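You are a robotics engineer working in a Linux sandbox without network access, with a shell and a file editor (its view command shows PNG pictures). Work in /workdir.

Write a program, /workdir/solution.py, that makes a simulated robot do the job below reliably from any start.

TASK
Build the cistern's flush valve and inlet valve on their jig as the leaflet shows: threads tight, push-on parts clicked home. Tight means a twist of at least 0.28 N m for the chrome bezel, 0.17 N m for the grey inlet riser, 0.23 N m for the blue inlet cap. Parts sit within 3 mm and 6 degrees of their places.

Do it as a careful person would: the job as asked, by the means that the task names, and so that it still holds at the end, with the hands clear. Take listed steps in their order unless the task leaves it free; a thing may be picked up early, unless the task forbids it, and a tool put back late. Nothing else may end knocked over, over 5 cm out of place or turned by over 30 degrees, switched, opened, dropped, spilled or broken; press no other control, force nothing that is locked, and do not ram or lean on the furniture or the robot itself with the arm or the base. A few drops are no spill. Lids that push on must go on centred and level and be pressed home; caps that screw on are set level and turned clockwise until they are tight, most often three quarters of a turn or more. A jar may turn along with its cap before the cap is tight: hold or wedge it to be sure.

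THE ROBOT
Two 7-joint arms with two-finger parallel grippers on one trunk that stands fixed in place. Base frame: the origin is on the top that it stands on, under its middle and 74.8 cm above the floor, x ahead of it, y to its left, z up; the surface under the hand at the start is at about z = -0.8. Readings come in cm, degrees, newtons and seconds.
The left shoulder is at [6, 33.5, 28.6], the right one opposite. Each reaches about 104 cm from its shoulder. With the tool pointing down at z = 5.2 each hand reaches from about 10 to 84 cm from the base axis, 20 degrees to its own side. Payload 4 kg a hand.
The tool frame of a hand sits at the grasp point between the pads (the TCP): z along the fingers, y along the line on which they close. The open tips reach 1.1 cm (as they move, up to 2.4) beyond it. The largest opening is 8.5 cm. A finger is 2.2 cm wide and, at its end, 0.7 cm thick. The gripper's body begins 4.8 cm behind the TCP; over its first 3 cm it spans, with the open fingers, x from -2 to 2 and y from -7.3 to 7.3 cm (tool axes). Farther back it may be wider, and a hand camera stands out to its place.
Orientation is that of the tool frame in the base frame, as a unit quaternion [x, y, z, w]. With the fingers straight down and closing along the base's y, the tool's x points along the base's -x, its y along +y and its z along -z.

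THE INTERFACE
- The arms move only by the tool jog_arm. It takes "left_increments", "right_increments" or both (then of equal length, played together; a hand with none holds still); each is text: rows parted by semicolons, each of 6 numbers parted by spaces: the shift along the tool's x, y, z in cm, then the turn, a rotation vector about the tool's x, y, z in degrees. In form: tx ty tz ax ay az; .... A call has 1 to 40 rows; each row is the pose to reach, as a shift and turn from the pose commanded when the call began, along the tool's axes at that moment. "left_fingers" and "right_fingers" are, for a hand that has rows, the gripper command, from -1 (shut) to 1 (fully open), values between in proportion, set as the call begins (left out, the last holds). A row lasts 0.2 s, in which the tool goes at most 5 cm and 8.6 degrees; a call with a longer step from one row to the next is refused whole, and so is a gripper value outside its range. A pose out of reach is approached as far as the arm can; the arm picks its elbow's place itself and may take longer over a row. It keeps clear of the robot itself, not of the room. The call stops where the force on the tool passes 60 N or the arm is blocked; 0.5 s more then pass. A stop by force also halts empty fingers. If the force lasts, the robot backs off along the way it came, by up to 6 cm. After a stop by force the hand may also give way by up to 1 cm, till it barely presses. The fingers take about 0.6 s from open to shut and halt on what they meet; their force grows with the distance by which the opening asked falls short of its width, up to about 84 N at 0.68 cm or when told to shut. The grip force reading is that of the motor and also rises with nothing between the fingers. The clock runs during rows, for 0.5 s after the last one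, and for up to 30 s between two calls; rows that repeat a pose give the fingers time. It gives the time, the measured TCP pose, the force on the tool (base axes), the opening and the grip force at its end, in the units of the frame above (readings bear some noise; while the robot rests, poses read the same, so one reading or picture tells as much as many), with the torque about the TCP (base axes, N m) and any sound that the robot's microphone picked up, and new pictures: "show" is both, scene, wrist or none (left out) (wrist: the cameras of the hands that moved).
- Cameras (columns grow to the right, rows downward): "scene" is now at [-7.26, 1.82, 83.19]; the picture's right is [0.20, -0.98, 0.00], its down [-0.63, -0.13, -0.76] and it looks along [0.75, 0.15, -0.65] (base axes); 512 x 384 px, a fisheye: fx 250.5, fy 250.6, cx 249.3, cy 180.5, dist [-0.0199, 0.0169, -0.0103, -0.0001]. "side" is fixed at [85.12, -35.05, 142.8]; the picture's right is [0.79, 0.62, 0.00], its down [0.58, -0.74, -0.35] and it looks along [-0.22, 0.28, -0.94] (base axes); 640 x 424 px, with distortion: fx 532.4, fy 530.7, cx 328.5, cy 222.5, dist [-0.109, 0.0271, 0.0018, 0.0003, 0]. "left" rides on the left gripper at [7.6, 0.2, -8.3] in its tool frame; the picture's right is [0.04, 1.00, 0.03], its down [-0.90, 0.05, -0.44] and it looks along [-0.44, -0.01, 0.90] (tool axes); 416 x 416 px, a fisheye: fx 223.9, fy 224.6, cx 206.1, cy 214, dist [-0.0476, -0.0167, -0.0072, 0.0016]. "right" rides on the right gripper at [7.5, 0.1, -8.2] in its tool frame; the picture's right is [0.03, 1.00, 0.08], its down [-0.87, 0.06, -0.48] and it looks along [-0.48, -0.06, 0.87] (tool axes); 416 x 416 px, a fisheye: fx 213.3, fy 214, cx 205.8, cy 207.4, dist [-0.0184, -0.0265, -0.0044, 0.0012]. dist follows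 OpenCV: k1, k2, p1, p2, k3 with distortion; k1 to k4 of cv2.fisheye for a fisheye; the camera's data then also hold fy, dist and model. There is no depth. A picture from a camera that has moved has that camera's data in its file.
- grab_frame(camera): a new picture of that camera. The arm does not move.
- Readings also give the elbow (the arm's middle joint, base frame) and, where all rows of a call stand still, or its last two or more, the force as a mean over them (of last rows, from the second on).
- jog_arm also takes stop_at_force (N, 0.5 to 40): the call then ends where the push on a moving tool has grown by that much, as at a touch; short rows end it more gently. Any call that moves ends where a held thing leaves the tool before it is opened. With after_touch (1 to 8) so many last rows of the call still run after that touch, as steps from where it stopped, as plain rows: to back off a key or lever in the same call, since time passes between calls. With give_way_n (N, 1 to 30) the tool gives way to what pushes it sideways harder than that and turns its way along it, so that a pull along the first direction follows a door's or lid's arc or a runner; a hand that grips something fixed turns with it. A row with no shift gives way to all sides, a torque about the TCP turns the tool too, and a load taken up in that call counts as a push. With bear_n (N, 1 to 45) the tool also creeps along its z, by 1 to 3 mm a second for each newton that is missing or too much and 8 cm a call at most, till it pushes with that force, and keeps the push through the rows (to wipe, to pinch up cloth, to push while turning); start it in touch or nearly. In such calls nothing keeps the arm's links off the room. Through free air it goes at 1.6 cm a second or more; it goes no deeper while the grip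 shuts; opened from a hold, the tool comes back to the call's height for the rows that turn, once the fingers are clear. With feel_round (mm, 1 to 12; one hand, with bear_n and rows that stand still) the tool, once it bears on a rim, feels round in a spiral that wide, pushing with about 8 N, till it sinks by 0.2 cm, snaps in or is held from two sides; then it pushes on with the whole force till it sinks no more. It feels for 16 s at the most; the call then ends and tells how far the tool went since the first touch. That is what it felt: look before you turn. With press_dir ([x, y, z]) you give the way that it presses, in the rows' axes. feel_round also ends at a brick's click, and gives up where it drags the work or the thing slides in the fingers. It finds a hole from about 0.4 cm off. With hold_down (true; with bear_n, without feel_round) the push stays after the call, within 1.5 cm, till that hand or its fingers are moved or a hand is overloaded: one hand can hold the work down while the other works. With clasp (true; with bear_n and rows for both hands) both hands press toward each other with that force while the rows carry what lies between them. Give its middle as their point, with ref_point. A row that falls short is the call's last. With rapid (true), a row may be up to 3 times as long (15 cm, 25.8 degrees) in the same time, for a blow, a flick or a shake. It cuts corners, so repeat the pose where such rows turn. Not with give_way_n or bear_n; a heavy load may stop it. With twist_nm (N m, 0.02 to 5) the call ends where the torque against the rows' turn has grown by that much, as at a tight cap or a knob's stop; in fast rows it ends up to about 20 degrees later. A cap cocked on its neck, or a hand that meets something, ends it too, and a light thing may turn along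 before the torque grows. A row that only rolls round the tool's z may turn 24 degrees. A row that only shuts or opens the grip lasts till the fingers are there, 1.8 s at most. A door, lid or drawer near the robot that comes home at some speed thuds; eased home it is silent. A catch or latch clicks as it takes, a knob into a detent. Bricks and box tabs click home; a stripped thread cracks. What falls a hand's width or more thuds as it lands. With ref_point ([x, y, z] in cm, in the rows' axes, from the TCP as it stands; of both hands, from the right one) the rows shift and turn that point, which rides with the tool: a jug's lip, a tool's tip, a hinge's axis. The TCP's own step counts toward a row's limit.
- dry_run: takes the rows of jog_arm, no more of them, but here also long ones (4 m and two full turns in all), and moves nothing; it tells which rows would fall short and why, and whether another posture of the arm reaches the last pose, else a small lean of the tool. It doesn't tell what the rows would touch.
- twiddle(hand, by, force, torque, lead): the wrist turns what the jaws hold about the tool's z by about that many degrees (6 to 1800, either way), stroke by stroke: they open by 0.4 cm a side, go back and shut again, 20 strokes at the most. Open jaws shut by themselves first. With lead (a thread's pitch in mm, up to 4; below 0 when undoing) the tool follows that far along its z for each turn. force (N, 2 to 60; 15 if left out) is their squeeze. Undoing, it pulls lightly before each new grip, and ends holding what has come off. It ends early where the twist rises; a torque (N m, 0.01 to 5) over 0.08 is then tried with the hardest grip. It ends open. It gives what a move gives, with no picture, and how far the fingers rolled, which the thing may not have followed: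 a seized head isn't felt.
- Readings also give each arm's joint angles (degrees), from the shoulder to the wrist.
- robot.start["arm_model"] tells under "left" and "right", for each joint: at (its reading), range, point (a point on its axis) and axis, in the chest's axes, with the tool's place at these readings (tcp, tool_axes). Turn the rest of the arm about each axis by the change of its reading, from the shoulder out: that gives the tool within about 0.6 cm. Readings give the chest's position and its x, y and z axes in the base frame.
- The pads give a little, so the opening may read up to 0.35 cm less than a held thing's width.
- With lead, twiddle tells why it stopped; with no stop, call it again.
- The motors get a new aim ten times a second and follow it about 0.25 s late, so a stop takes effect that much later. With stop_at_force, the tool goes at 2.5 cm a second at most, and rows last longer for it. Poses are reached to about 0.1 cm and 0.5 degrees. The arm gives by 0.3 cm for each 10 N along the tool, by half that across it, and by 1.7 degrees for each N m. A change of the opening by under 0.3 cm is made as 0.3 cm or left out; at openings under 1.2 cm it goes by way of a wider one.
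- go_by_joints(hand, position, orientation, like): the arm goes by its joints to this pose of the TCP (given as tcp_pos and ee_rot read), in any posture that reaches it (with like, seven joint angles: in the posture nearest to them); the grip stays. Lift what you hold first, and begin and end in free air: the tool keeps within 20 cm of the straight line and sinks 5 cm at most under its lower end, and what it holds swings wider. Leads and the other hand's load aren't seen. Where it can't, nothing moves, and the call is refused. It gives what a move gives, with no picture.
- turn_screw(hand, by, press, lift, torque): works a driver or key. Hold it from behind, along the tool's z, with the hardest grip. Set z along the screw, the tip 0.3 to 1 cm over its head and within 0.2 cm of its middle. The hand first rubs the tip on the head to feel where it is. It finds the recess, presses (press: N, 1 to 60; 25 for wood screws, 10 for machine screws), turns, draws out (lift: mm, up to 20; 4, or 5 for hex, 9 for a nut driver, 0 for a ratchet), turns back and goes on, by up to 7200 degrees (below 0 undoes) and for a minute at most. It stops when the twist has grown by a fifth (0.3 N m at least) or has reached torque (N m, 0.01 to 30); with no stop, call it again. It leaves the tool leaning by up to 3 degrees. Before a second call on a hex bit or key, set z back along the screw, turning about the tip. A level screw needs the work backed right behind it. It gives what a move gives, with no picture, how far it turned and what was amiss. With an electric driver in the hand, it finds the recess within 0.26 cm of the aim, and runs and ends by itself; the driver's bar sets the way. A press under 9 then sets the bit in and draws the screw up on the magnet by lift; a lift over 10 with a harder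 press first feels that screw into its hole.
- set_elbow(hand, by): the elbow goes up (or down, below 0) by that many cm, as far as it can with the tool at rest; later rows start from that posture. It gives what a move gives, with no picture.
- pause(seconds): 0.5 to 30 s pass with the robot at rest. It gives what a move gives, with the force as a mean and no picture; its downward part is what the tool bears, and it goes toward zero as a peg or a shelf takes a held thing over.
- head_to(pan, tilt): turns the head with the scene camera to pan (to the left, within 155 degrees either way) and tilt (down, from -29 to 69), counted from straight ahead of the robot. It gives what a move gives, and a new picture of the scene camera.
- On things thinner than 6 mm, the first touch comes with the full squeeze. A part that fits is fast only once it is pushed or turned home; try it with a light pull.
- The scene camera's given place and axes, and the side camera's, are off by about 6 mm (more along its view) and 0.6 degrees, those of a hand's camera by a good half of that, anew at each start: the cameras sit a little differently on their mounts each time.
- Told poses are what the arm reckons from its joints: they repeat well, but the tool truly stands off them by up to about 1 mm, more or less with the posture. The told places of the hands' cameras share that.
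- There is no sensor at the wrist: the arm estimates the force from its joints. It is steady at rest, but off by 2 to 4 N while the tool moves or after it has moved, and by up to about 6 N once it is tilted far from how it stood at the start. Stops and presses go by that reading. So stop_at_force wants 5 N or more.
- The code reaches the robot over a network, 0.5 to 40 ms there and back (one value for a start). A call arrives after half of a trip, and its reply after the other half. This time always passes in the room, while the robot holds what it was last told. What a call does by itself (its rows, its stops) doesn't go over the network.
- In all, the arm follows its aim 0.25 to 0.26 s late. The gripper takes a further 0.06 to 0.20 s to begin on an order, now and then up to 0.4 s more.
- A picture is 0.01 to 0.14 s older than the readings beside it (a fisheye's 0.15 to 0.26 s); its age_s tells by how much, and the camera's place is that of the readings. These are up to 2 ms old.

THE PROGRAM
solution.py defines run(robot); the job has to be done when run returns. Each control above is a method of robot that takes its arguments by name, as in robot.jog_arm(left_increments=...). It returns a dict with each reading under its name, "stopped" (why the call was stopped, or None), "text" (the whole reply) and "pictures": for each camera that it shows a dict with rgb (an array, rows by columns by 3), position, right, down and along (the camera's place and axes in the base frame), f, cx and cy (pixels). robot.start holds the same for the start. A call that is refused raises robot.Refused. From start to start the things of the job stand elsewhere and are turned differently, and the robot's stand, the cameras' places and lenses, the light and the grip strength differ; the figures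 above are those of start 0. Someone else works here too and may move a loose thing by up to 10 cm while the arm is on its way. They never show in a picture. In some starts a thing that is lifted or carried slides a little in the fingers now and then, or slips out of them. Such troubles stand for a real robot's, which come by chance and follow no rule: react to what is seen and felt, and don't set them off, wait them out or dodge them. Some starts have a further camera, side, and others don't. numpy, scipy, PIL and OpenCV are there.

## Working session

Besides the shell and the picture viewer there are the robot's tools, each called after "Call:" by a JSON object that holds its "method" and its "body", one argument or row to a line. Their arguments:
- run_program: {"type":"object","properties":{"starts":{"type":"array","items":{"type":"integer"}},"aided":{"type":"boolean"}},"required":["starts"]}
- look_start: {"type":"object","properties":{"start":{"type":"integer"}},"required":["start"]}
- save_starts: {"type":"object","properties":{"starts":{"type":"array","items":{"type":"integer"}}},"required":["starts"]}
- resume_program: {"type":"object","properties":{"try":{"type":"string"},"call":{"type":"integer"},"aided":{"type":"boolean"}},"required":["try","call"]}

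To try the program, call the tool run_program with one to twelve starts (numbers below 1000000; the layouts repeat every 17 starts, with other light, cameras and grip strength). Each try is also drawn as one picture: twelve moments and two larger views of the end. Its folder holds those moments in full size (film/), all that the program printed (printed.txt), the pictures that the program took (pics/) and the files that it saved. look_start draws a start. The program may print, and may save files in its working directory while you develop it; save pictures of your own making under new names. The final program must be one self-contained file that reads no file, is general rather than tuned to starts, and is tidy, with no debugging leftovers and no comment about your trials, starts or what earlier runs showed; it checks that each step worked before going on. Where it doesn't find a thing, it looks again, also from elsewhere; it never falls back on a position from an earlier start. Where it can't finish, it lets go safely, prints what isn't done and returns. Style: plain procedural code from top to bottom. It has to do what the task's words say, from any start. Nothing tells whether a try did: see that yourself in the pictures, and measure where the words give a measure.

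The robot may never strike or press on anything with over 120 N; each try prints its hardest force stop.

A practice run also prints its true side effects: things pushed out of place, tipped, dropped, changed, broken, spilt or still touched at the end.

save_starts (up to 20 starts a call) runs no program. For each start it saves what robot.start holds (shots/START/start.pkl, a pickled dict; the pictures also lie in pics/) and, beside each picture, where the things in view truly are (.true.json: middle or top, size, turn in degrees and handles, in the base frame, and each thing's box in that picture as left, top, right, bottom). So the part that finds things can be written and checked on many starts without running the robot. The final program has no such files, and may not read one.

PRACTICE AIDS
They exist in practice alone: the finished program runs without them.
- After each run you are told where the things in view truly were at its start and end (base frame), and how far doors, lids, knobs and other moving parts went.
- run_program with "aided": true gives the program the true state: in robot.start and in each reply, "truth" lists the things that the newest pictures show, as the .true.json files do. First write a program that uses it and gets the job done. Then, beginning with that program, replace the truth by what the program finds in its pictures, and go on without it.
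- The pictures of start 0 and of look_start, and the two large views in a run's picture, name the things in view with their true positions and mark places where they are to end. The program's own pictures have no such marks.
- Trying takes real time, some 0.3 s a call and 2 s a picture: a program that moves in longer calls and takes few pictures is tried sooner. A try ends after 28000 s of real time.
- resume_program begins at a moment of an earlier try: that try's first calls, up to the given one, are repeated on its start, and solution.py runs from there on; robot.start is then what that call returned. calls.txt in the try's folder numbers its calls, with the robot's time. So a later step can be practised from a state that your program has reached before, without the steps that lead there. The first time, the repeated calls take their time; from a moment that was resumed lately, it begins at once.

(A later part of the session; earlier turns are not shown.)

```bash
cd /workdir/dev; cat p8_mount.py p9_run.py
```

```text
# ---------------------------------------------------------------- mounting

# The parts that click home, with the openings at which the finger tips can press on their top rims.
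CLICKING = {"seat": 3.8, "tower": 2.1, "ring": 2.8}

# The parts that screw on: how far over its home each one's thread takes, the twist (N m) that it needs,
# and the grip force with which it is turned.
THREADS = {"bezel": (0.55, 0.28, 24.0), "riser": (0.55, 0.17, 48.0), "cap": (0.5, 0.23, 50.0)}
SWEEP, TURN_STEP = 150, 25

# With these parts the finger tips land on a rim so far over the home, and the part drops the rest.
TIPS_LAND = {"gasket": 0.35, "seal": 0.6, "button": 0.65}


def proud(name):
    """How far over its home the part comes to rest before it is fastened."""
    return THREADS[name][0] if name in THREADS else 0.1 * (name in CLICKING)


def open_catches():
    """How many catches of the mounted parts have not been heard to click, or have sprung again."""
    return max(0, sum(name in CLICKING for name in world["mounted"]) - world["clicks"])


def stack_on(boss):
    """The boss with all that is built on it, as a body whose origin is under the boss."""
    rings = [(0,) + ring[1:] for ring in JIG["rings"] if ring[0] == boss]
    rings += [(0, 0, low + HOMES[name][1], high + HOMES[name][1], inner, outer)
              for name in world["mounted"] if HOMES[name][0] == boss for low, high, inner, outer in RINGS[name]]
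    return {"rings": rings, "boxes": []}


def sight_home(name, view, screens):
    """Where the part's home is in this view, going by the top of the stack that it goes on."""
    boss, height = HOMES[name]
    stack = stack_on(boss)
    top = max(ring[3] for ring in stack["rings"])
    stack["rings"] = [ring for ring in stack["rings"] if ring[3] > top - 4.0]
    pose = (from_body(world["jig"], [boss, 0, 0]), np.eye(3), world["scale"])
    pose = fit([view], stack, pose, (0.15, 0.15, 0.01, 0, 0, 0, 0), screens, reaches=(5, 4, 3, 2, 1.5))
    return {"foot": from_body(pose, [0, 0, height]), "axis": UP, "score": edge_score([view], stack, pose, screens)}


def insert(hand, position, axes, entry):
    """Lowers the load into its home. Where it lands on a rim instead, it is lifted and tried a little aside.

    The tries spread farther along the tool's x, where the camera is less sure.
    The squeezed diaphragm may bind halfway down its short pin; that will do, for the cap takes it the rest.
    """
    offsets = [0.125 * ((a - 0.4) * level(0) + b * level(60)) for a in range(-5, 6) for b in range(-5, 6)]
    offsets.sort(key=lambda offset: np.hypot(offset[0] + 0.07, 1.4 * offset[1]))
    stages = ((entry - 0.5, 0.15), (1.0, 0.3), (-0.6, 0.15))
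    glide(hand, position + (entry + 0.4) * UP, axes, step=1.5)
    for count, offset in enumerate(offsets[:32]):
        glide(hand, np.r_[(position + axes @ offset)[:2], aim_of(hand)[0][2]])
        if all(creep(hand, position[2] + height, step) for height, step in stages):
            raise Trouble("it finds no seat")
        slack = min(0.22 + 0.015 * count, 0.38) if world["held"][hand]["name"] == "diaphragm" else 0.38
        if pose_of(hand)[0][2] < position[2] + slack:
            return
        back_off(hand, pose_of(hand)[0][2] + 0.25)
    raise Trouble("it does not go in")


def at_home(name, views, above):
    """The part's place if the views show it so far above its home, by outline and colour. Or None.

    The bare boss has much the gasket's outline, so the gasket has to show its colour all round.
    """
    screens, body, home = screens_for(name), body_of(name), home_of(name)
    home["foot"] += above * UP
    pose = fit(views, body, pose_from(home), (0.15, 0.15, 0.1, 1.5, 1.5, 0, 0), screens)
    part = {"foot": pose[0], "axis": pose[1][:, 2]}
    shown = colour_share(name, part, views, [view["free"] for view in views])
    share = colour_share(name, part, views, [likeness(view, name) for view in views]) / max(shown, 0.3)
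    part["score"] = edge_score(views, body, pose, screens) * (share > 0.8 if name == "gasket" else min(1, 2.5 * share))
    centred = np.linalg.norm(pose[0] - home["foot"]) < 0.45 and angle_between(part["axis"], UP) < 6
    return part if centred and part["score"] > 0.27 else None


def settle_gasket(hand, rim):
    """Helps a gasket home that clings to a finger or lies askew. At rim, the finger tips touch the boss.

    The shut fingers are dipped into the boss, which strips the gasket off; then they nudge it to the middle.
    """
    above, axes = aim_of(hand)
    for _ in range(2):
        part = at_home("gasket", [look(hand)], 0.0)
        if part and part["score"] > 0.55:
            return
        glide(hand, rim + 1.0 * UP, width=0.3, step=1.5, hold=2)
        creep(hand, rim[2] - 0.9, 0.3)
        glide(hand, rim + 0.2 * UP)
        set_fingers(hand, 1.3)
        for way in range(0, 720, 90):
            glide(hand, rim + 0.2 * UP + (shape("gasket")[0, 2] - 1.62) * axes @ level(way))
        glide(hand, rim + 0.2 * UP)
        glide(hand, above, step=1.5)


def put_in(hand):
    """Takes the load to its home and lets it go there."""
    load = world["held"][hand]
    name, down = load["name"], plan_mounting(hand, load)
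    if down is None:
        raise Trouble("the hand cannot take it to the jig as it holds it")
    travel(hand, down["position"] + down["rise"] * UP, down["axes"])
    view = look(hand)
    sight_load(hand, view)
    check_grip(hand)
    home = sight_home(name, view, [(body_of(name), pose_from(held_part(hand)))])
    position, axes = holding(load, home, down["axes"])
    above = proud(name) + TIPS_LAND.get(name, 0.0)
    position += above * UP
    if name == "bezel":
        # Held firmly as its thread takes, the bezel would lever the tower off its catch.
        glide(hand, position + 1.1 * UP, axes, step=1.5)
        creep(hand, position[2] + 0.3)
    else:
        insert(hand, position, axes, entry_height(name) - above)
        position = pose_of(hand)[0]
        back_off(hand, position[2] + 0.15 * (name == "gasket"))
    release(hand, down["width"], 4.5)
    if name == "gasket":
        settle_gasket(hand, position)
    set_fingers(hand, 8.5)
    if not at_home(name, [look(hand)], proud(name)):
        raise Trouble("it does not sit as it should")
    world["parts"][name] = home_of(name)
    world["mounted"].append(name)
    draw_back()


def go_over(name, width, tips, sweep=0):
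    """Takes a hand over a mounted part. Returns it and its pose with the finger tips so far over the part's foot.

    From there the wrist has room to turn clockwise by the sweep.
    """
    foot, rise = home_of(name)["foot"], length(name) - tips + 3.5
    load, plans = {"name": name, "width": width}, []
    for hand in HANDS:
        solids = [solid for solid in obstacles(hand) if np.linalg.norm((solid[0] - foot)[:2]) > 1]
        strokes = [stroke(hand, foot + (tips + tip_reach(width)) * UP, tool_axes(heading), rise, load, solids)
                   for heading in range(0, 360, 15)]
        for i in range(24):
            passed = [strokes[i - k] for k in range(sweep // 15 + 1)]
            if all(passed) and passed[0]["joints"][6] * world["arms"][hand]["sense"][6] < 160 - sweep:
                effort = np.abs(passed[0]["joints"] - joints_of(hand))
                score = min(map(score_of, passed)) - effort[:6].max() / 100 - effort[6] / 900
                plans.append(dict(passed[0], score=score))
    if not plans:
        raise Trouble("no hand gets over it")
    hand, position, axes = (max(plans, key=score_of)[key] for key in ("hand", "position", "axes"))
    set_fingers(hand, 8.5)
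    travel(hand, position + rise * UP, axes)
    return hand, position + sight_home(name, look(hand), ())["foot"] - foot, axes


def settle_seal():
    """Sees by its patch of colour that the seal lies in the middle of the seat.

    With one side on the rim, its other side catches in the bore; then it is pinched crosswise and lifted in.
    """
    width = 2 * shape("seal")[0, 3]
    hand, position, axes = go_over("seal", width, TIPS_LAND["seal"] + 0.05, SWEEP)
    view, grid = look(hand), plane_grid(position, 3.5, 0.1, home_of("seal")["foot"][2] + length("seal"))
    patch = grid[plane_map([view], [likeness(view, "seal")], grid) > 0.2]
    if len(patch) < 200:
        world["mounted"].remove("seal")
        raise Trouble("it is not in the seat")
    offset = (patch.mean(axis=0) - position) * [1, 1, 0]
    if np.linalg.norm(offset) > 0.3:
        axes = max(about("z", -np.arange(SWEEP)) @ axes, key=lambda way: abs(way[:, 0] @ offset))
        glide(hand, position + offset + 2.0 * UP, axes, width=width + 1.8)
        glide(hand, position + offset, step=1.0)
        set_fingers(hand, width - GRIPS["seal"][3])
        for stop in (offset + 0.6 * UP, 0.6 * UP, 0.1 * UP):
            glide(hand, position + stop)
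        for clearance in (0.3, 1.8):
            set_fingers(hand, width + clearance)
        raise Trouble("it lay askew and is checked again")


def bear_down(hand, position, axes, free, depth):
    """Aims deeper against what the tool rests on. The arm gives sideways, too; this keeps the push straight."""
    here, facing = pose_of(hand)
    aside = (0.7 * (position - here) + 0.025 * (force_on(hand) - free)) * [1, 1, 0]
    return shift(hand, aside - depth * UP, 0.7 * turn_of(axes @ facing.T))


def push_until_click(hand, position, axes, free):
    for _ in range(26):
        enough = not open_catches() or (force_on(hand) - free)[2] > 50
        if enough or bear_down(hand, position, axes, free, 0.2)["stopped"]:
            break


def press(name):
    """Presses on the part's rim with the finger tips, harder and harder, until all catches have clicked."""
    width = CLICKING[name] * world["scale"]
    hand, position, axes = go_over(name, width, length(name))
    glide(hand, position + 2.0 * UP, axes, width=width, hold=2)
    glide(hand, position + 0.6 * UP, axes)
    free = force_on(hand)
    if creep(hand, position[2] - 0.8):
        raise Trouble("the fingers do not meet it")
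    push_until_click(hand, position, axes, free)
    glide(hand, position + 0.8 * UP, axes, step=0.5)
    draw_back()


def push_tower():
    """Pushes the tower home by its wall, for a push on the parts on top of it does not close its catch."""
    width = 2 * shape("tower")[0, 3]
    hand, position, axes = go_over("tower", width, 8.0 * world["scale"])
    glide(hand, position, axes, width=width + 1.0, step=1.5)
    free = force_on(hand)
    set_fingers(hand, width - 1.0)
    push_until_click(hand, *pose_of(hand), free)
    shift(hand, 0.9 * (pose_of(hand)[0] - aim_of(hand)[0]))
    set_fingers(hand, width + 1.0)
    draw_back()


def turn_once(hand, free, width, on_tower):
    """Turns what the fingers grip by one sweep, or until it resists, and opens them. Returns the twist at the end.

    A pull or a slight side load springs the tower's catch, so there the hand pushes lightly and gives way sideways.
    """
    gripped, clockwise = pose_of(hand), world["arms"][hand]["sense"] * np.eye(7)[6]
    for depth in (0.2,) if on_tower else (0.3, 0.25):
        bear_down(hand, *gripped, free, depth)
    idle = twist_on(hand)
    for _ in range(SWEEP // TURN_STEP):
        position, axes = aim_of(hand)
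        if on_tower:
            position = np.r_[pose_of(hand)[0][:2], position[2]]
        go_joints(hand, posture_for(hand, position, axes) + TURN_STEP * clockwise)
        lag = turn_of(pose_of(hand)[1] @ aim_of(hand)[1].T)[2]
        if lag > 1.1 or twist_on(hand) - idle > 0.45 or open_catches():
            break
    shift(hand, 0.4 * (pose_of(hand)[0] - aim_of(hand)[0]))
    twist = twist_on(hand)
    set_fingers(hand, width)
    return twist - twist_on(hand)


def screw(name):
    """Turns the part clockwise, stroke by stroke. Returns whether it has borne well over the twist that it needs.

    The grip is so light that the pads slip before the thread can suffer. It grows while they slip too early.
    """
    (radius, tips), (_, needed, grip) = np.array(GRIPS[name][:2]) * world["scale"], THREADS[name]
    hand, position, axes = go_over(name, 2 * radius, tips + proud(name) / 2, SWEEP)
    glide(hand, position, axes, width=2 * radius + 1.0, step=1.5)
    squeeze, twists, tight = 0.55, [0.0] * 4, False
    while len(twists) < 20 and not tight and not open_catches():
        go_joints(hand, posture_for(hand, position, axes))
        free = force_on(hand)
        set_fingers(hand, 2 * radius - squeeze)
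        if abs(opening(hand) - 2 * radius) > 0.45 or grip_force(hand) < 5.0:
            set_fingers(hand, 2 * radius + 1.0)
            raise Trouble("the fingers do not hold it")
        position += 0.02 * (force_on(hand) - free) * [1, 1, 0]
        gripped_with = grip_force(hand)
        twists.append(turn_once(hand, free, 2 * radius + 1.0, name == "bezel"))
        tight = twists[-1] > 2 * needed + 0.05 or sorted(twists)[-4] > 1.15 * needed + 0.02
        if min(twists[-2:]) > 0.12 or len(twists) > 14:
            grip *= 1.35
        squeeze = min(1.3, squeeze + (grip - gripped_with) / 130)
    draw_back()
    if tight:
        print("The %s is tight: it has borne %.2f N m." % (name, max(twists)))
    return tight


def fasten(name):
    """Clicks a mounted part home or screws it tight, as it needs. A catch that has sprung is closed again."""
    if name == "seal":
        settle_seal()
    if open_catches() and name in CLICKING:
        press(name)
    if open_catches() and "tower" in world["mounted"]:
        push_tower()
    if not open_catches() and name in THREADS and not screw(name):
        raise Trouble("it is not tight yet")
    if open_catches():
        raise Trouble("a catch has not clicked home yet")
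    if name in THREADS and not at_home(name, [look(world["retreat"][0])], 0.0):
        world["mounted"].remove(name)
        raise Trouble("it does not sit as it should after the turning")


# ---------------------------------------------------------------- the job

def views_of(spot, turn):
    """Pictures of a spot from three sides; where room is short, from other sides or by the other arm."""
    hands = sorted(HANDS, key=lambda hand: abs(np.linalg.norm((spot - world["arms"][hand]["shoulder"])[:2]) - 48))
    views = []
    for hand, sides in itertools.product(hands, ((-110, 0, 110), (-55, 55, 180))):
        if len(views) < 2:
            views += close_ups(hand, spot, [(turn + side, 20) for side in sides], 16)
    return views


def look_around(spot=None):
    """Pictures of a spot or of the whole bench, taken well above anything that may stand there.

    With each trouble they are taken from other sides.
    """
    fixtures, turn = world["fixtures"], 27 * len(world["shunned"]) % 70 - 27
    world["fixtures"] = fixtures + [block([45, 0, world["bench"]], np.eye(3), [60, 70, 12.5])]
    world["fixtures"] += [drum(foot, foot + 12 * UP, 6.0) for foot in (home_of(n)["foot"] for n in world["mounted"])]
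    try:
        for hand in HANDS:
            high = raised(hand, joints_of(hand), world["bench"] + 18.0)
            if high is not None and pose_of(hand)[0][2] < world["bench"] + 18.0:
                glide(hand, forward(hand, high)[2][0])
            set_fingers(hand, 8.5)
        views = [] if spot is None else views_of(spot, turn)
        return views if len(views) > 1 else views + overview("left", turn) + overview("right", turn)
    finally:
        world["fixtures"] = fixtures


def find_again(name):
    """Seeks a part round the place where it was last, and then all over the bench."""
    last = world["parts"].get(name)
    spot = None if last is None else np.r_[middle_of(name, last)[:2], world["bench"]]
    best = {"score": 0.0}
    for half in (14, 4):
        if spot is not None:
            views = look_around(spot)
            seated = name == world["next"] and at_home(name, views, proud(name) / 2)
            best = max(best, search(name, views, spot, half) or best, seated or best, key=score_of)
            if best is seated:
                world["parts"][name] = home_of(name)
                return world["mounted"].append(name)
        if best["score"] > 0.5 or half == 4:
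            break
        far = search(name, look_around(), world["jig"][0], 55)
        spot = far and middle_of(name, far)
    if best["score"] < 0.3:
        raise Trouble("the %s is not to be seen" % name)
    world["parts"][name] = best


def let_go(hand):
    load = world["held"][hand]
    release(hand, load["width"] + (-1.7 if load["name"] == "gasket" else 0.8), 0.5)


def free_hand(hand):
    """Gets rid of the load: sets it down if it is still held, or notes that it is lost."""
    load = world["held"][hand]
    if grips_load(hand):
        world["parts"].pop(load["name"], None)
        draw_back()
        set_down(hand, 0 if abs(load["axis"][2]) > 0.25 else LYING[load["name"]])
    else:
        let_go(hand)


def recover():
    """After trouble: empties the hands, draws them back and looks for the part that was being handled."""
    for hand in list(world["held"]):
        free_hand(hand)
    draw_back()
    if world["handled"] not in world["mounted"]:
        find_again(world["handled"])


def persist(step, name):
    """Repeats a step until it reports that it is done, and recovers from what goes wrong in it."""
    world.update(handled=name, shunned=[])
    troubles, sound = 0, name in world["parts"]
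    for _ in range(20):
        try:
            if not sound:
                recover()
            sound = True
            if step(name):
                return
        except Trouble as trouble:
            print("At the %s: %s." % (name, trouble))
            world["shunned"].append(world["posture"])
            troubles, sound = troubles + 1, False
            if troubles > 7:
                break
    raise Trouble("no way was found to deal with the %s" % name)


def confirm(name):
    """Takes a closer look at a part that the survey has not shown clearly."""
    if world["parts"][name]["score"] < 0.4:
        find_again(name)
    return True


def clear_jig_of(name):
    """Moves a part away that lies so near the jig that the valves would later hem it in."""
    hemmed_in = gets_hemmed_in(name)
    if hemmed_in:
        put_aside(name)
    return not hemmed_in


def build_in(name):
    """Mounts and fastens a part, or first stands it where it can be taken from above."""
    if name not in world["mounted"]:
        grip = None if parts_on(name) else plan_direct(name)
        if grip is None:
            put_aside(name)
            return False
        pick(grip)
        put_in(grip["hand"])
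    fasten(name)
    return True


def stand_clear():
    """Lets go of what is still held, on a free spot or else on what is under it, and takes both arms away."""
    for hand in list(world["held"]):
        try:
            free_hand(hand)
        except Trouble:
            if grips_load(hand):
                lower(hand, np.r_[pose_of(hand)[0][:2], world["bench"]])
            let_go(hand)
    draw_back()
    for hand in HANDS:
        park(hand)


def run(robot):
    world.clear()
    world.update({"robot": robot, "now": robot.start, "aims": {}, "held": {}, "parts": {}, "mounted": [],
                  "clicks": 0, "retreat": None, "posture": np.zeros(7), "shunned": [], "next": None,
                  "room": ROOM, "bench": -0.4, "scale": 0.97, "mounts": {hand: np.zeros(6) for hand in HANDS}})
    world["arms"] = {hand: measure_arm(hand) for hand in HANDS}
    to_do = list(HOMES)
    try:
        views = survey()
        for name in SEARCH_ORDER:
            part = search(name, views, world["jig"][0], 55)
            if part:
                world["parts"][name] = part
        for step, name in itertools.product((confirm, clear_jig_of), HOMES):
            persist(step, name)
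        while to_do:
            world["next"] = to_do[0]
            persist(build_in, to_do[0])
            print("The %s is in place." % to_do.pop(0))
    except Exception as trouble:
        print("Stopped: %s. Not done: %s." % (trouble, ", ".join(to_do)))
    try:
        stand_clear()
    except Trouble as trouble:
        print("The arms are not parked: %s." % trouble)
```

```bash
cd /workdir/dev; cat p0_head.py p0b_shapes.py p2_motion.py
```

```text
"""Builds the cistern's flush valve and inlet valve on their jig.

Lengths are in cm, angles in degrees, forces in N, all in the robot's base frame.
"""
import itertools

import cv2
import numpy as np
from scipy import ndimage
from scipy.spatial.transform import Rotation

HANDS = ("left", "right")
UP = np.array([0.0, 0.0, 1.0])

# What the program knows at the moment: robot, last readings, cameras, bench, jig, parts.
world = {}


class Trouble(Exception):
    """A step did not work."""


# ---------------------------------------------------------------- geometry

def unit(v):
    return v / (np.linalg.norm(v, axis=-1, keepdims=True) + 1e-12)


def wrap(angle):
    return (angle + 180.0) % 360.0 - 180.0


def about(axis, angle):
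    """Rotation matrix, or a stack of them, about the axis 'x', 'y' or 'z'."""
    vector = np.eye(3)["xyz".index(axis)]
    return Rotation.from_rotvec(np.multiply.outer(angle, vector), degrees=True).as_matrix()


def turned(vector):
    return Rotation.from_rotvec(vector, degrees=True).as_matrix()


def turn_of(matrix):
    return Rotation.from_matrix(matrix).as_rotvec(degrees=True)


def angle_between(a, b):
    return np.degrees(np.arctan2(np.linalg.norm(np.cross(a, b)), np.dot(a, b)))


def swing(a, b):
    """The smallest rotation that takes direction a to direction b."""
    pivot = np.cross(a, b)
    if np.linalg.norm(pivot) < 1e-9:
        pivot = np.cross(a, [0.6, 0.8, 0.0])
    return turned(unit(pivot) * angle_between(a, b))


def bearing(v):
    return np.degrees(np.arctan2(v[1], v[0]))


def level(angle):
    """The level direction with this bearing."""
    return np.array([np.cos(np.radians(angle)), np.sin(np.radians(angle)), 0.0])


def tool_axes(heading, lean=0.0):
    """Fingers down, the camera's side toward heading; a lean tips the fingers toward it."""
    return about("z", heading) @ np.diag([1.0, -1.0, -1.0]) @ about("y", lean)


def tip_reach(width):
    """How far the finger tips reach beyond the TCP at this opening."""
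    return 2.45 - 5.715 * (1.0 - np.sqrt(1.0 - ((width / 2 - 0.55) / 5.715) ** 2))


def other(hand):
    return "left" if hand == "right" else "right"


# ---------------------------------------------------------------- the things' shapes

# Each part as a stack of rings from its foot up: (low, high, inner radius, outer radius).
# All things share one size factor, which is measured on the jig.
RINGS = {
    "gasket": [(0, 0.7, 2.2, 2.87)],
    "seat": [(0, 3.0, 1.0, 1.75), (3.0, 3.8, 1.0, 2.9), (3.8, 4.4, 2.08, 2.4)],
    "seal": [(0, 0.7, 1.05, 1.97)],
    "tube": [(0, 1.6, 0.65, 0.95), (1.6, 1.9, 0.65, 1.7), (1.9, 10.4, 0.65, 0.95)],
    "float": [(0, 0.15, 1.08, 1.9), (0.15, 3.42, 1.08, 2.05), (3.42, 3.6, 1.08, 1.9)],
    "tower": [(0, 10.0, 2.5, 2.9), (10.0, 10.6, 1.05, 2.9), (10.6, 11.6, 1.05, 1.8)],
    "bezel": [(0, 1.0, 1.85, 2.33), (1.0, 1.3, 0.42, 2.33), (1.3, 1.6, 0.42, 2.7), (1.6, 2.2, 2.38, 2.7)],
    "ring": [(0, 1.5, 1.07, 2.22)],
    "button": [(0, 2.5, 0, 0.32), (2.5, 4.8, 0, 0.97), (4.8, 5.0, 0, 0.82)],
    "riser": [(0, 1.2, 0.7, 1.0), (1.2, 2.2, 0.7, 1.55), (2.2, 5.7, 0.7, 1.0), (5.7, 6.35, 0.7, 1.55),
              (6.35, 13.2, 0.7, 1.0)],
    "cup": [(0, 0.15, 1.2, 2.37), (0.15, 3.8, 1.2, 2.55), (3.8, 4.0, 1.2, 2.37)],
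    "filter": [(0, 1.8, 0, 0.62), (1.8, 2.7, 0, 0.98), (2.7, 3.3, 0, 0.26)],
    "diaphragm": [(0, 0.8, 0.34, 0.96)],
    "cap": [(0, 2.8, 1.1, 1.67), (2.8, 3.08, 0, 1.67), (3.08, 3.3, 0, 1.53)],
}

# The jig in its own frame: x from the flush boss to the inlet boss, y toward the leaflet.
# Rings are (x, y, low, high, inner, outer), boxes (x, y, low, high, half length, half width).
FLUSH_X, INLET_X = -4.5, 5.0
JIG = {"rings": [(FLUSH_X, 0, 0.8, 3.33, 1.85, 2.98), (FLUSH_X, 0, 3.33, 3.77, 1.85, 2.07),
                 (INLET_X, 0, 0.8, 3.33, 1.13, 1.87)],
       "boxes": [(0, 0, 0, 0.8, 9.0, 4.9)]}
RACK = {"rings": [], "boxes": [(0, 0, 0, 3.25, 6.35, 2.3), (0, 0, 0, 0.2, 8.7, 1.1)]}
SHEET = {"rings": [], "boxes": [(0, 15.2, -0.3, 0, 21.0, 15.2)]}
# Half the length and half the depth of the bench's usable top, round the jig.
BENCH = np.array([63.0, 40.0])
# The fully open fingers' pads as the camera sees them, along the tool's y, z and x.
PADS = {"rings": [], "boxes": [(side * 4.64, -0.87, -1.1, 1.07, 0.29, 1.71) for side in (-1, 1)]}


def shape(name):
    return np.array(RINGS[name], float) * world["scale"]


def length(name):
    return shape(name)[-1, 1]


def body_of(name):
    return {"rings": [(0, 0) + ring for ring in RINGS[name]], "boxes": []}


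# ---------------------------------------------------------------- keeping clear of things

def hand_balls(width):
    """Balls (x, y, z, radius) in the tool frame that stand for fingers, gripper and cameras."""
    half, tip = width / 2, tip_reach(width)
    balls = [(8.3, 0, -10, 2.3), (5.3, 0, -11.5, 1.3), (-4.2, 0, -10, 2.6), (0, 0, -6.8, 2.0),
             (0, 0, -11.5, 3.9), (0, 0, -17, 4.7), (0, 0, -22, 4.7), (0, 0, -27, 4.9), (6.2, 0, -16, 2.5)]
    for s in (-1, 1):
        balls += [(x, s * (half + 0.37), tip - 0.37, 0.37) for x in (-0.75, -0.25, 0.25, 0.75)]
        balls += [(x, s * (half + 0.55), tip - back, 0.6) for x in (-0.55, 0.55) for back in (1.1, 1.9, 2.7)]
        balls += [(0, s * (half + 0.8), tip - 3.6, 1.1), (0, s * (half + 1.4), tip - 5.2, 1.7),
                  (0, s * (half / 2 + 3.4), -5.5, 1.9), (0, s * 5.5, -7.5, 2.0),
                  (0, s * 2.2, -6.8, 2.0), (6.2, s * 3.0, -16, 2.5)]
    return np.array(balls, float)


def part_balls(name, foot, axis):
    """Small balls all over a part's skin."""
    points = [radius * level(angle) + z * UP for low, high, _, radius in shape(name)
              for z in np.linspace(low, high, int((high - low) / 2.5) + 2) for angle in range(0, 360, 45)]
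    return np.c_[foot + np.array(points) @ swing(UP, axis).T, np.full(len(points), 0.2)]


def placed(balls, position, axes):
    """Tool-frame balls in the base frame, for one pose or a stack of poses."""
    centres = balls[:, :3] @ np.swapaxes(axes, -1, -2) + np.asarray(position)[..., None, :]
    radii = np.broadcast_to(balls[:, 3:], centres.shape[:-1] + (1,))
    return np.concatenate([centres, radii], axis=-1).reshape(-1, 4)


def limb_balls(hand, joints):
    elbow, wrist, _, _ = forward(hand, joints)
    shoulder = world["arms"][hand]["shoulder"]
    centres = np.vstack([elbow + s * (end - elbow) for end in (shoulder, wrist) for s in np.linspace(0, 1, 6)])
    return np.c_[centres, np.full(len(centres), 5.8)]


def block(centre, axes, half):
    return np.array(centre, float), axes, np.array(half, float), False


def drum(start, end, radius):
    start, end = np.array(start, float), np.array(end, float)
    half = np.array([radius, radius, np.linalg.norm(end - start) / 2])
    return (start + end) / 2, swing(UP, unit(end - start)), half, True


def part_solids(name, foot, axis, margin=0.0):
    return [drum(foot + low * axis, foot + high * axis, radius + margin) for low, high, _, radius in shape(name)]


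def parked(hand):
    """The posture in which an arm stands up over its own base, clear of the other arm and of the walls."""
    return np.array([-15.0 if hand == "left" else 15.0, 0, 0, 45, 0, 105, 0]) * world["arms"][hand]["sense"]


def obstacles(hand, ignore=(), mate_joints=None):
    """All that this hand has to keep clear of, but for the bench top. The other arm counts as parked."""
    solids = [drum([0, 0, -2], [0, 0, 17], 6.5), drum([-4, 0, 10], [-24, 0, 85], 6.0)]
    solids += world["fixtures"]
    for name, part in world["parts"].items():
        if name not in ignore:
            solids += part_solids(name, part["foot"], part["axis"], 0.15)
    mate = other(hand)
    shoulder = world["arms"][mate]["shoulder"]
    elbow, wrist, tcp, _ = forward(mate, parked(mate) if mate_joints is None else mate_joints)
    solids += [drum(shoulder * [1, 1, 0] - UP, shoulder, 6.0), drum(shoulder, elbow[0], 6.5),
               drum(elbow[0], wrist[0], 7.0), drum(wrist[0], tcp[0], 9.0),
               block(shoulder * [1, 1, 0], np.eye(3), [5.5, 5.5, 1.0])]
    return solids


def gaps(balls, solids):
    """The distance of each ball from each solid, a row for each solid."""
    rows = []
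    for centre, axes, half, is_round in solids:
        local = np.abs((balls[:, :3] - centre) @ axes)
        if is_round:
            local[:, 0], local[:, 1] = np.hypot(local[:, 0], local[:, 1]), 0.0
        over = local - half
        rows.append(np.linalg.norm(np.maximum(over, 0), axis=1) + np.minimum(over.max(axis=1), 0))
    return np.array(rows) - balls[:, 3]


def over_bench(balls):
    return (balls[:, 2] - balls[:, 3]).min() - world["bench"]


def arm_gaps(hand, joints, solids):
    """How near arm, hand and load come in these postures to each of the solids, and to the bench."""
    _, _, tcp, axes = forward(hand, joints)
    own = hand_balls(opening(hand))
    load = world["held"].get(hand)
    if load:
        own = np.vstack([own, part_balls(load["name"], load["foot"], load["axis"])])
    balls = np.vstack([placed(own, tcp, axes), limb_balls(hand, joints)])
    return np.r_[gaps(balls, solids).min(axis=1), over_bench(balls)]


# ---------------------------------------------------------------- moving

def note(reply):
    """Keeps the readings of a reply and counts the catches heard; a part that has left the hand is trouble."""
    world["now"], heard = reply, str(reply.get("heard"))
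    world["clicks"] += heard.count("snap") - heard.count("pop")
    for load in world["held"].values():
        if "left the tool" in (reply["stopped"] or ""):
            load["lost"] = True
            raise Trouble("the %s slipped out of the fingers" % load["name"])
    return reply


def pose_of(hand):
    now = world["now"]
    return np.array(now[hand + "_tcp_pos"], float), Rotation.from_quat(now[hand + "_ee_rot"]).as_matrix()


def joints_of(hand):
    return np.array(world["now"][hand + "_joint angles"], float)


def force_on(hand):
    return np.array(world["now"][hand + "_contact_force"], float)


def twist_on(hand):
    return world["now"][hand + "_ft_torque"][2]


def opening(hand):
    return world["now"][hand + "_width"]


def grip_force(hand):
    return world["now"][hand + "_gripper_force"]


def wait(seconds=0.5):
    return note(world["robot"].pause(seconds=seconds))


def aim_of(hand):
    """The pose last commanded, from which rows count. The tool stands a little off it, anew after each move."""
    return world["aims"].get(hand) or pose_of(hand)


def play(hand, rows, width=None, **options):
    """Plays rows of shifts and turns that are given in base axes."""
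    (position, axes), rows = aim_of(hand), np.asarray(rows, float)
    steps = np.c_[rows[:, :3] @ axes, rows[:, 3:] @ axes]
    options[hand + "_increments"] = "; ".join(" ".join("%.4f" % v for v in step) for step in steps)
    if width is not None:
        options[hand + "_fingers"] = float(np.clip(width / 4.25 - 1, -1, 1))
    try:
        reply = world["robot"].jog_arm(**options)
    except world["robot"].Refused as refusal:
        raise Trouble("a move was refused: %s" % refusal)
    world["aims"][hand] = None if reply["stopped"] else (position + rows[-1, :3], turned(rows[-1, 3:]) @ axes)
    return note(reply)


def shift(hand, by, turn=(0, 0, 0), step=3.0, hold=0, **options):
    """A straight move, in rows of at most step cm, with so many still rows at its end.

    Empty fingers that come off what they pressed on are stopped as if they had lost it, and go on.
    """
    count = int(np.clip(np.ceil(max(np.linalg.norm(by) / step, np.linalg.norm(turn) / 6.0)), 1, 40 - hold))
    share = np.r_[np.arange(1, count + 1) / count, np.ones(hold)]
    here, facing = aim_of(hand)
    reply = play(hand, np.outer(share, np.r_[by, turn]), **options)
    if "left the tool" in (reply["stopped"] or ""):
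        reply = glide(hand, here + by, turned(turn) @ facing, step=step, hold=hold, **options)
    return reply


def glide(hand, position, axes=None, **options):
    """A straight move to a pose."""
    here, facing = aim_of(hand)
    turn = np.zeros(3) if axes is None else turn_of(axes @ facing.T)
    return shift(hand, position - here, turn, **options)


def set_fingers(hand, width):
    return play(hand, np.zeros((2, 6)), width=width)


def trace(hand, goal):
    """Leads the tool by rows along the way that it takes on the straight line in joint space."""
    start = joints_of(hand)
    _, _, spots, frames = forward(hand, np.linspace(start, goal, int(np.abs(goal - start).sum() / 4) + 2)[1:])
    for first in range(0, len(spots), 40):
        here, facing = aim_of(hand)
        reply = play(hand, np.c_[spots - here, turn_of(frames @ facing.T)][first:first + 40], rapid=True)
        if reply["stopped"]:
            break
    return reply


def go_joints(hand, goal):
    """Goes along the straight line in joint space, in pieces."""
    start = joints_of(hand)
    pieces = int((np.abs(goal - start) / [50, 50, 50, 50, 50, 50, 140]).max()) + 1
    for joints in np.linspace(start, goal, pieces + 1)[1:]:
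        _, _, tcp, axes = forward(hand, joints)
        try:
            reply = world["robot"].go_by_joints(hand=hand, position=tcp[0].tolist(), like=joints.tolist(),
                                                orientation=Rotation.from_matrix(axes[0]).as_quat().tolist())
            world["aims"][hand] = None if reply["stopped"] else (tcp[0], axes[0])
        except world["robot"].Refused:
            reply = trace(hand, joints)
        if note(reply)["stopped"]:
            raise Trouble("the arm was stopped on its way: %s" % reply["stopped"])


def raised(hand, joints, height):
    """The posture that holds the tool as it is, but at least this high; drawn in if need be."""
    _, _, tcp, axes = forward(hand, joints)
    if tcp[0, 2] >= height:
        return joints
    inward = unit((world["arms"][hand]["shoulder"] - tcp[0]) * [1, 1, 0])
    for draw in (0, 3, 6, 10, 15, 20):
        posture = inverse(hand, np.r_[tcp[0, :2], height] + draw * inward, axes[0], joints)
        if posture is not None:
            return posture
    return None


def ways_between(hand, start, goal):
    """Lists of postures from start to goal: higher and higher, then also by way of the open middle."""
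    ways = [[start, raised(hand, start, height), raised(hand, goal, height), goal]
            for height in (-10, 12, 18, 24, 30, 36, 42, 50)]
    side = np.sign(world["arms"][hand]["shoulder"][1])
    middles = [inverse(hand, np.array([x, side * y, z]), tool_axes(0)) for x, y, z in ((42, 0, 40), (32, 8, 28))]
    return ways + [way[:2] + [np.r_[middle[:6], (start[6] + goal[6]) / 2]] + way[2:]
                   for middle in middles if middle is not None for way in ways]


def lack_of_room(hand, way, solids, wanted):
    """By how much the way comes nearer to the solids than wanted; without bound if it is not safe."""
    if any(stop is None for stop in way):
        return np.inf
    samples = np.vstack([np.linspace(a, b, int(np.abs(b - a).max() / 2.0) + 2) for a, b in zip(way, way[1:])])
    room = arm_gaps(hand, samples, solids)
    return (wanted - room).max() if np.all(room >= np.minimum(wanted, 0.6)) else np.inf


def sidestep(hand, joints, solids, wanted):
    """The posture a little aside and above from which the way up is clearest."""
    _, _, tcp, axes = forward(hand, joints)
    steps = [inverse(hand, tcp[0] + far * (level(way) + 0.7 * UP), axes[0], joints)
             for far in (2, 5) for way in range(0, 360, 45)]
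    steps = [joints] + [step for step in steps if step is not None]
    return min(steps, key=lambda step: lack_of_room(hand, [joints, step, raised(hand, step, 30)], solids, wanted))


def route(hand, goal):
    """Takes the arm to a posture by the first way that stays well clear of everything known, or else the clearest."""
    start = joints_of(hand)
    solids = obstacles(hand, mate_joints=joints_of(other(hand)))
    wanted = np.minimum(2.5, arm_gaps(hand, [start, goal], solids) - 0.25)
    least_lack, best_way = np.inf, None
    for aside in (False, True):
        ends = [sidestep(hand, end, solids, wanted) if aside else end for end in (start, goal)]
        for way in ways_between(hand, *ends):
            lack = lack_of_room(hand, [start] + way + [goal], solids, wanted)
            if lack < least_lack:
                least_lack, best_way = lack, [start] + way + [goal]
            if lack <= 0:
                break
        if best_way:
            break
    else:
        raise Trouble("there is no clear way for the %s arm" % hand)
    for a, b in zip(best_way, best_way[1:]):
        if np.abs(b - a).max() > 0.2:
            go_joints(hand, b)


def park(hand):
    if np.abs(joints_of(hand) - parked(hand)).max() > 12:
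        route(hand, parked(hand))


def posture_for(hand, position, axes):
    joints = inverse(hand, position, axes)
    if joints is None:
        raise Trouble("the %s hand does not reach %s" % (hand, np.round(position, 1)))
    return joints


def travel(hand, position, axes):
    """Takes the hand to a pose in free air, which is kept as the one to draw back to."""
    world["retreat"], world["posture"] = None, posture_for(hand, position, axes)
    park(other(hand))
    route(hand, world["posture"])
    world["retreat"] = (hand, position[2])
```

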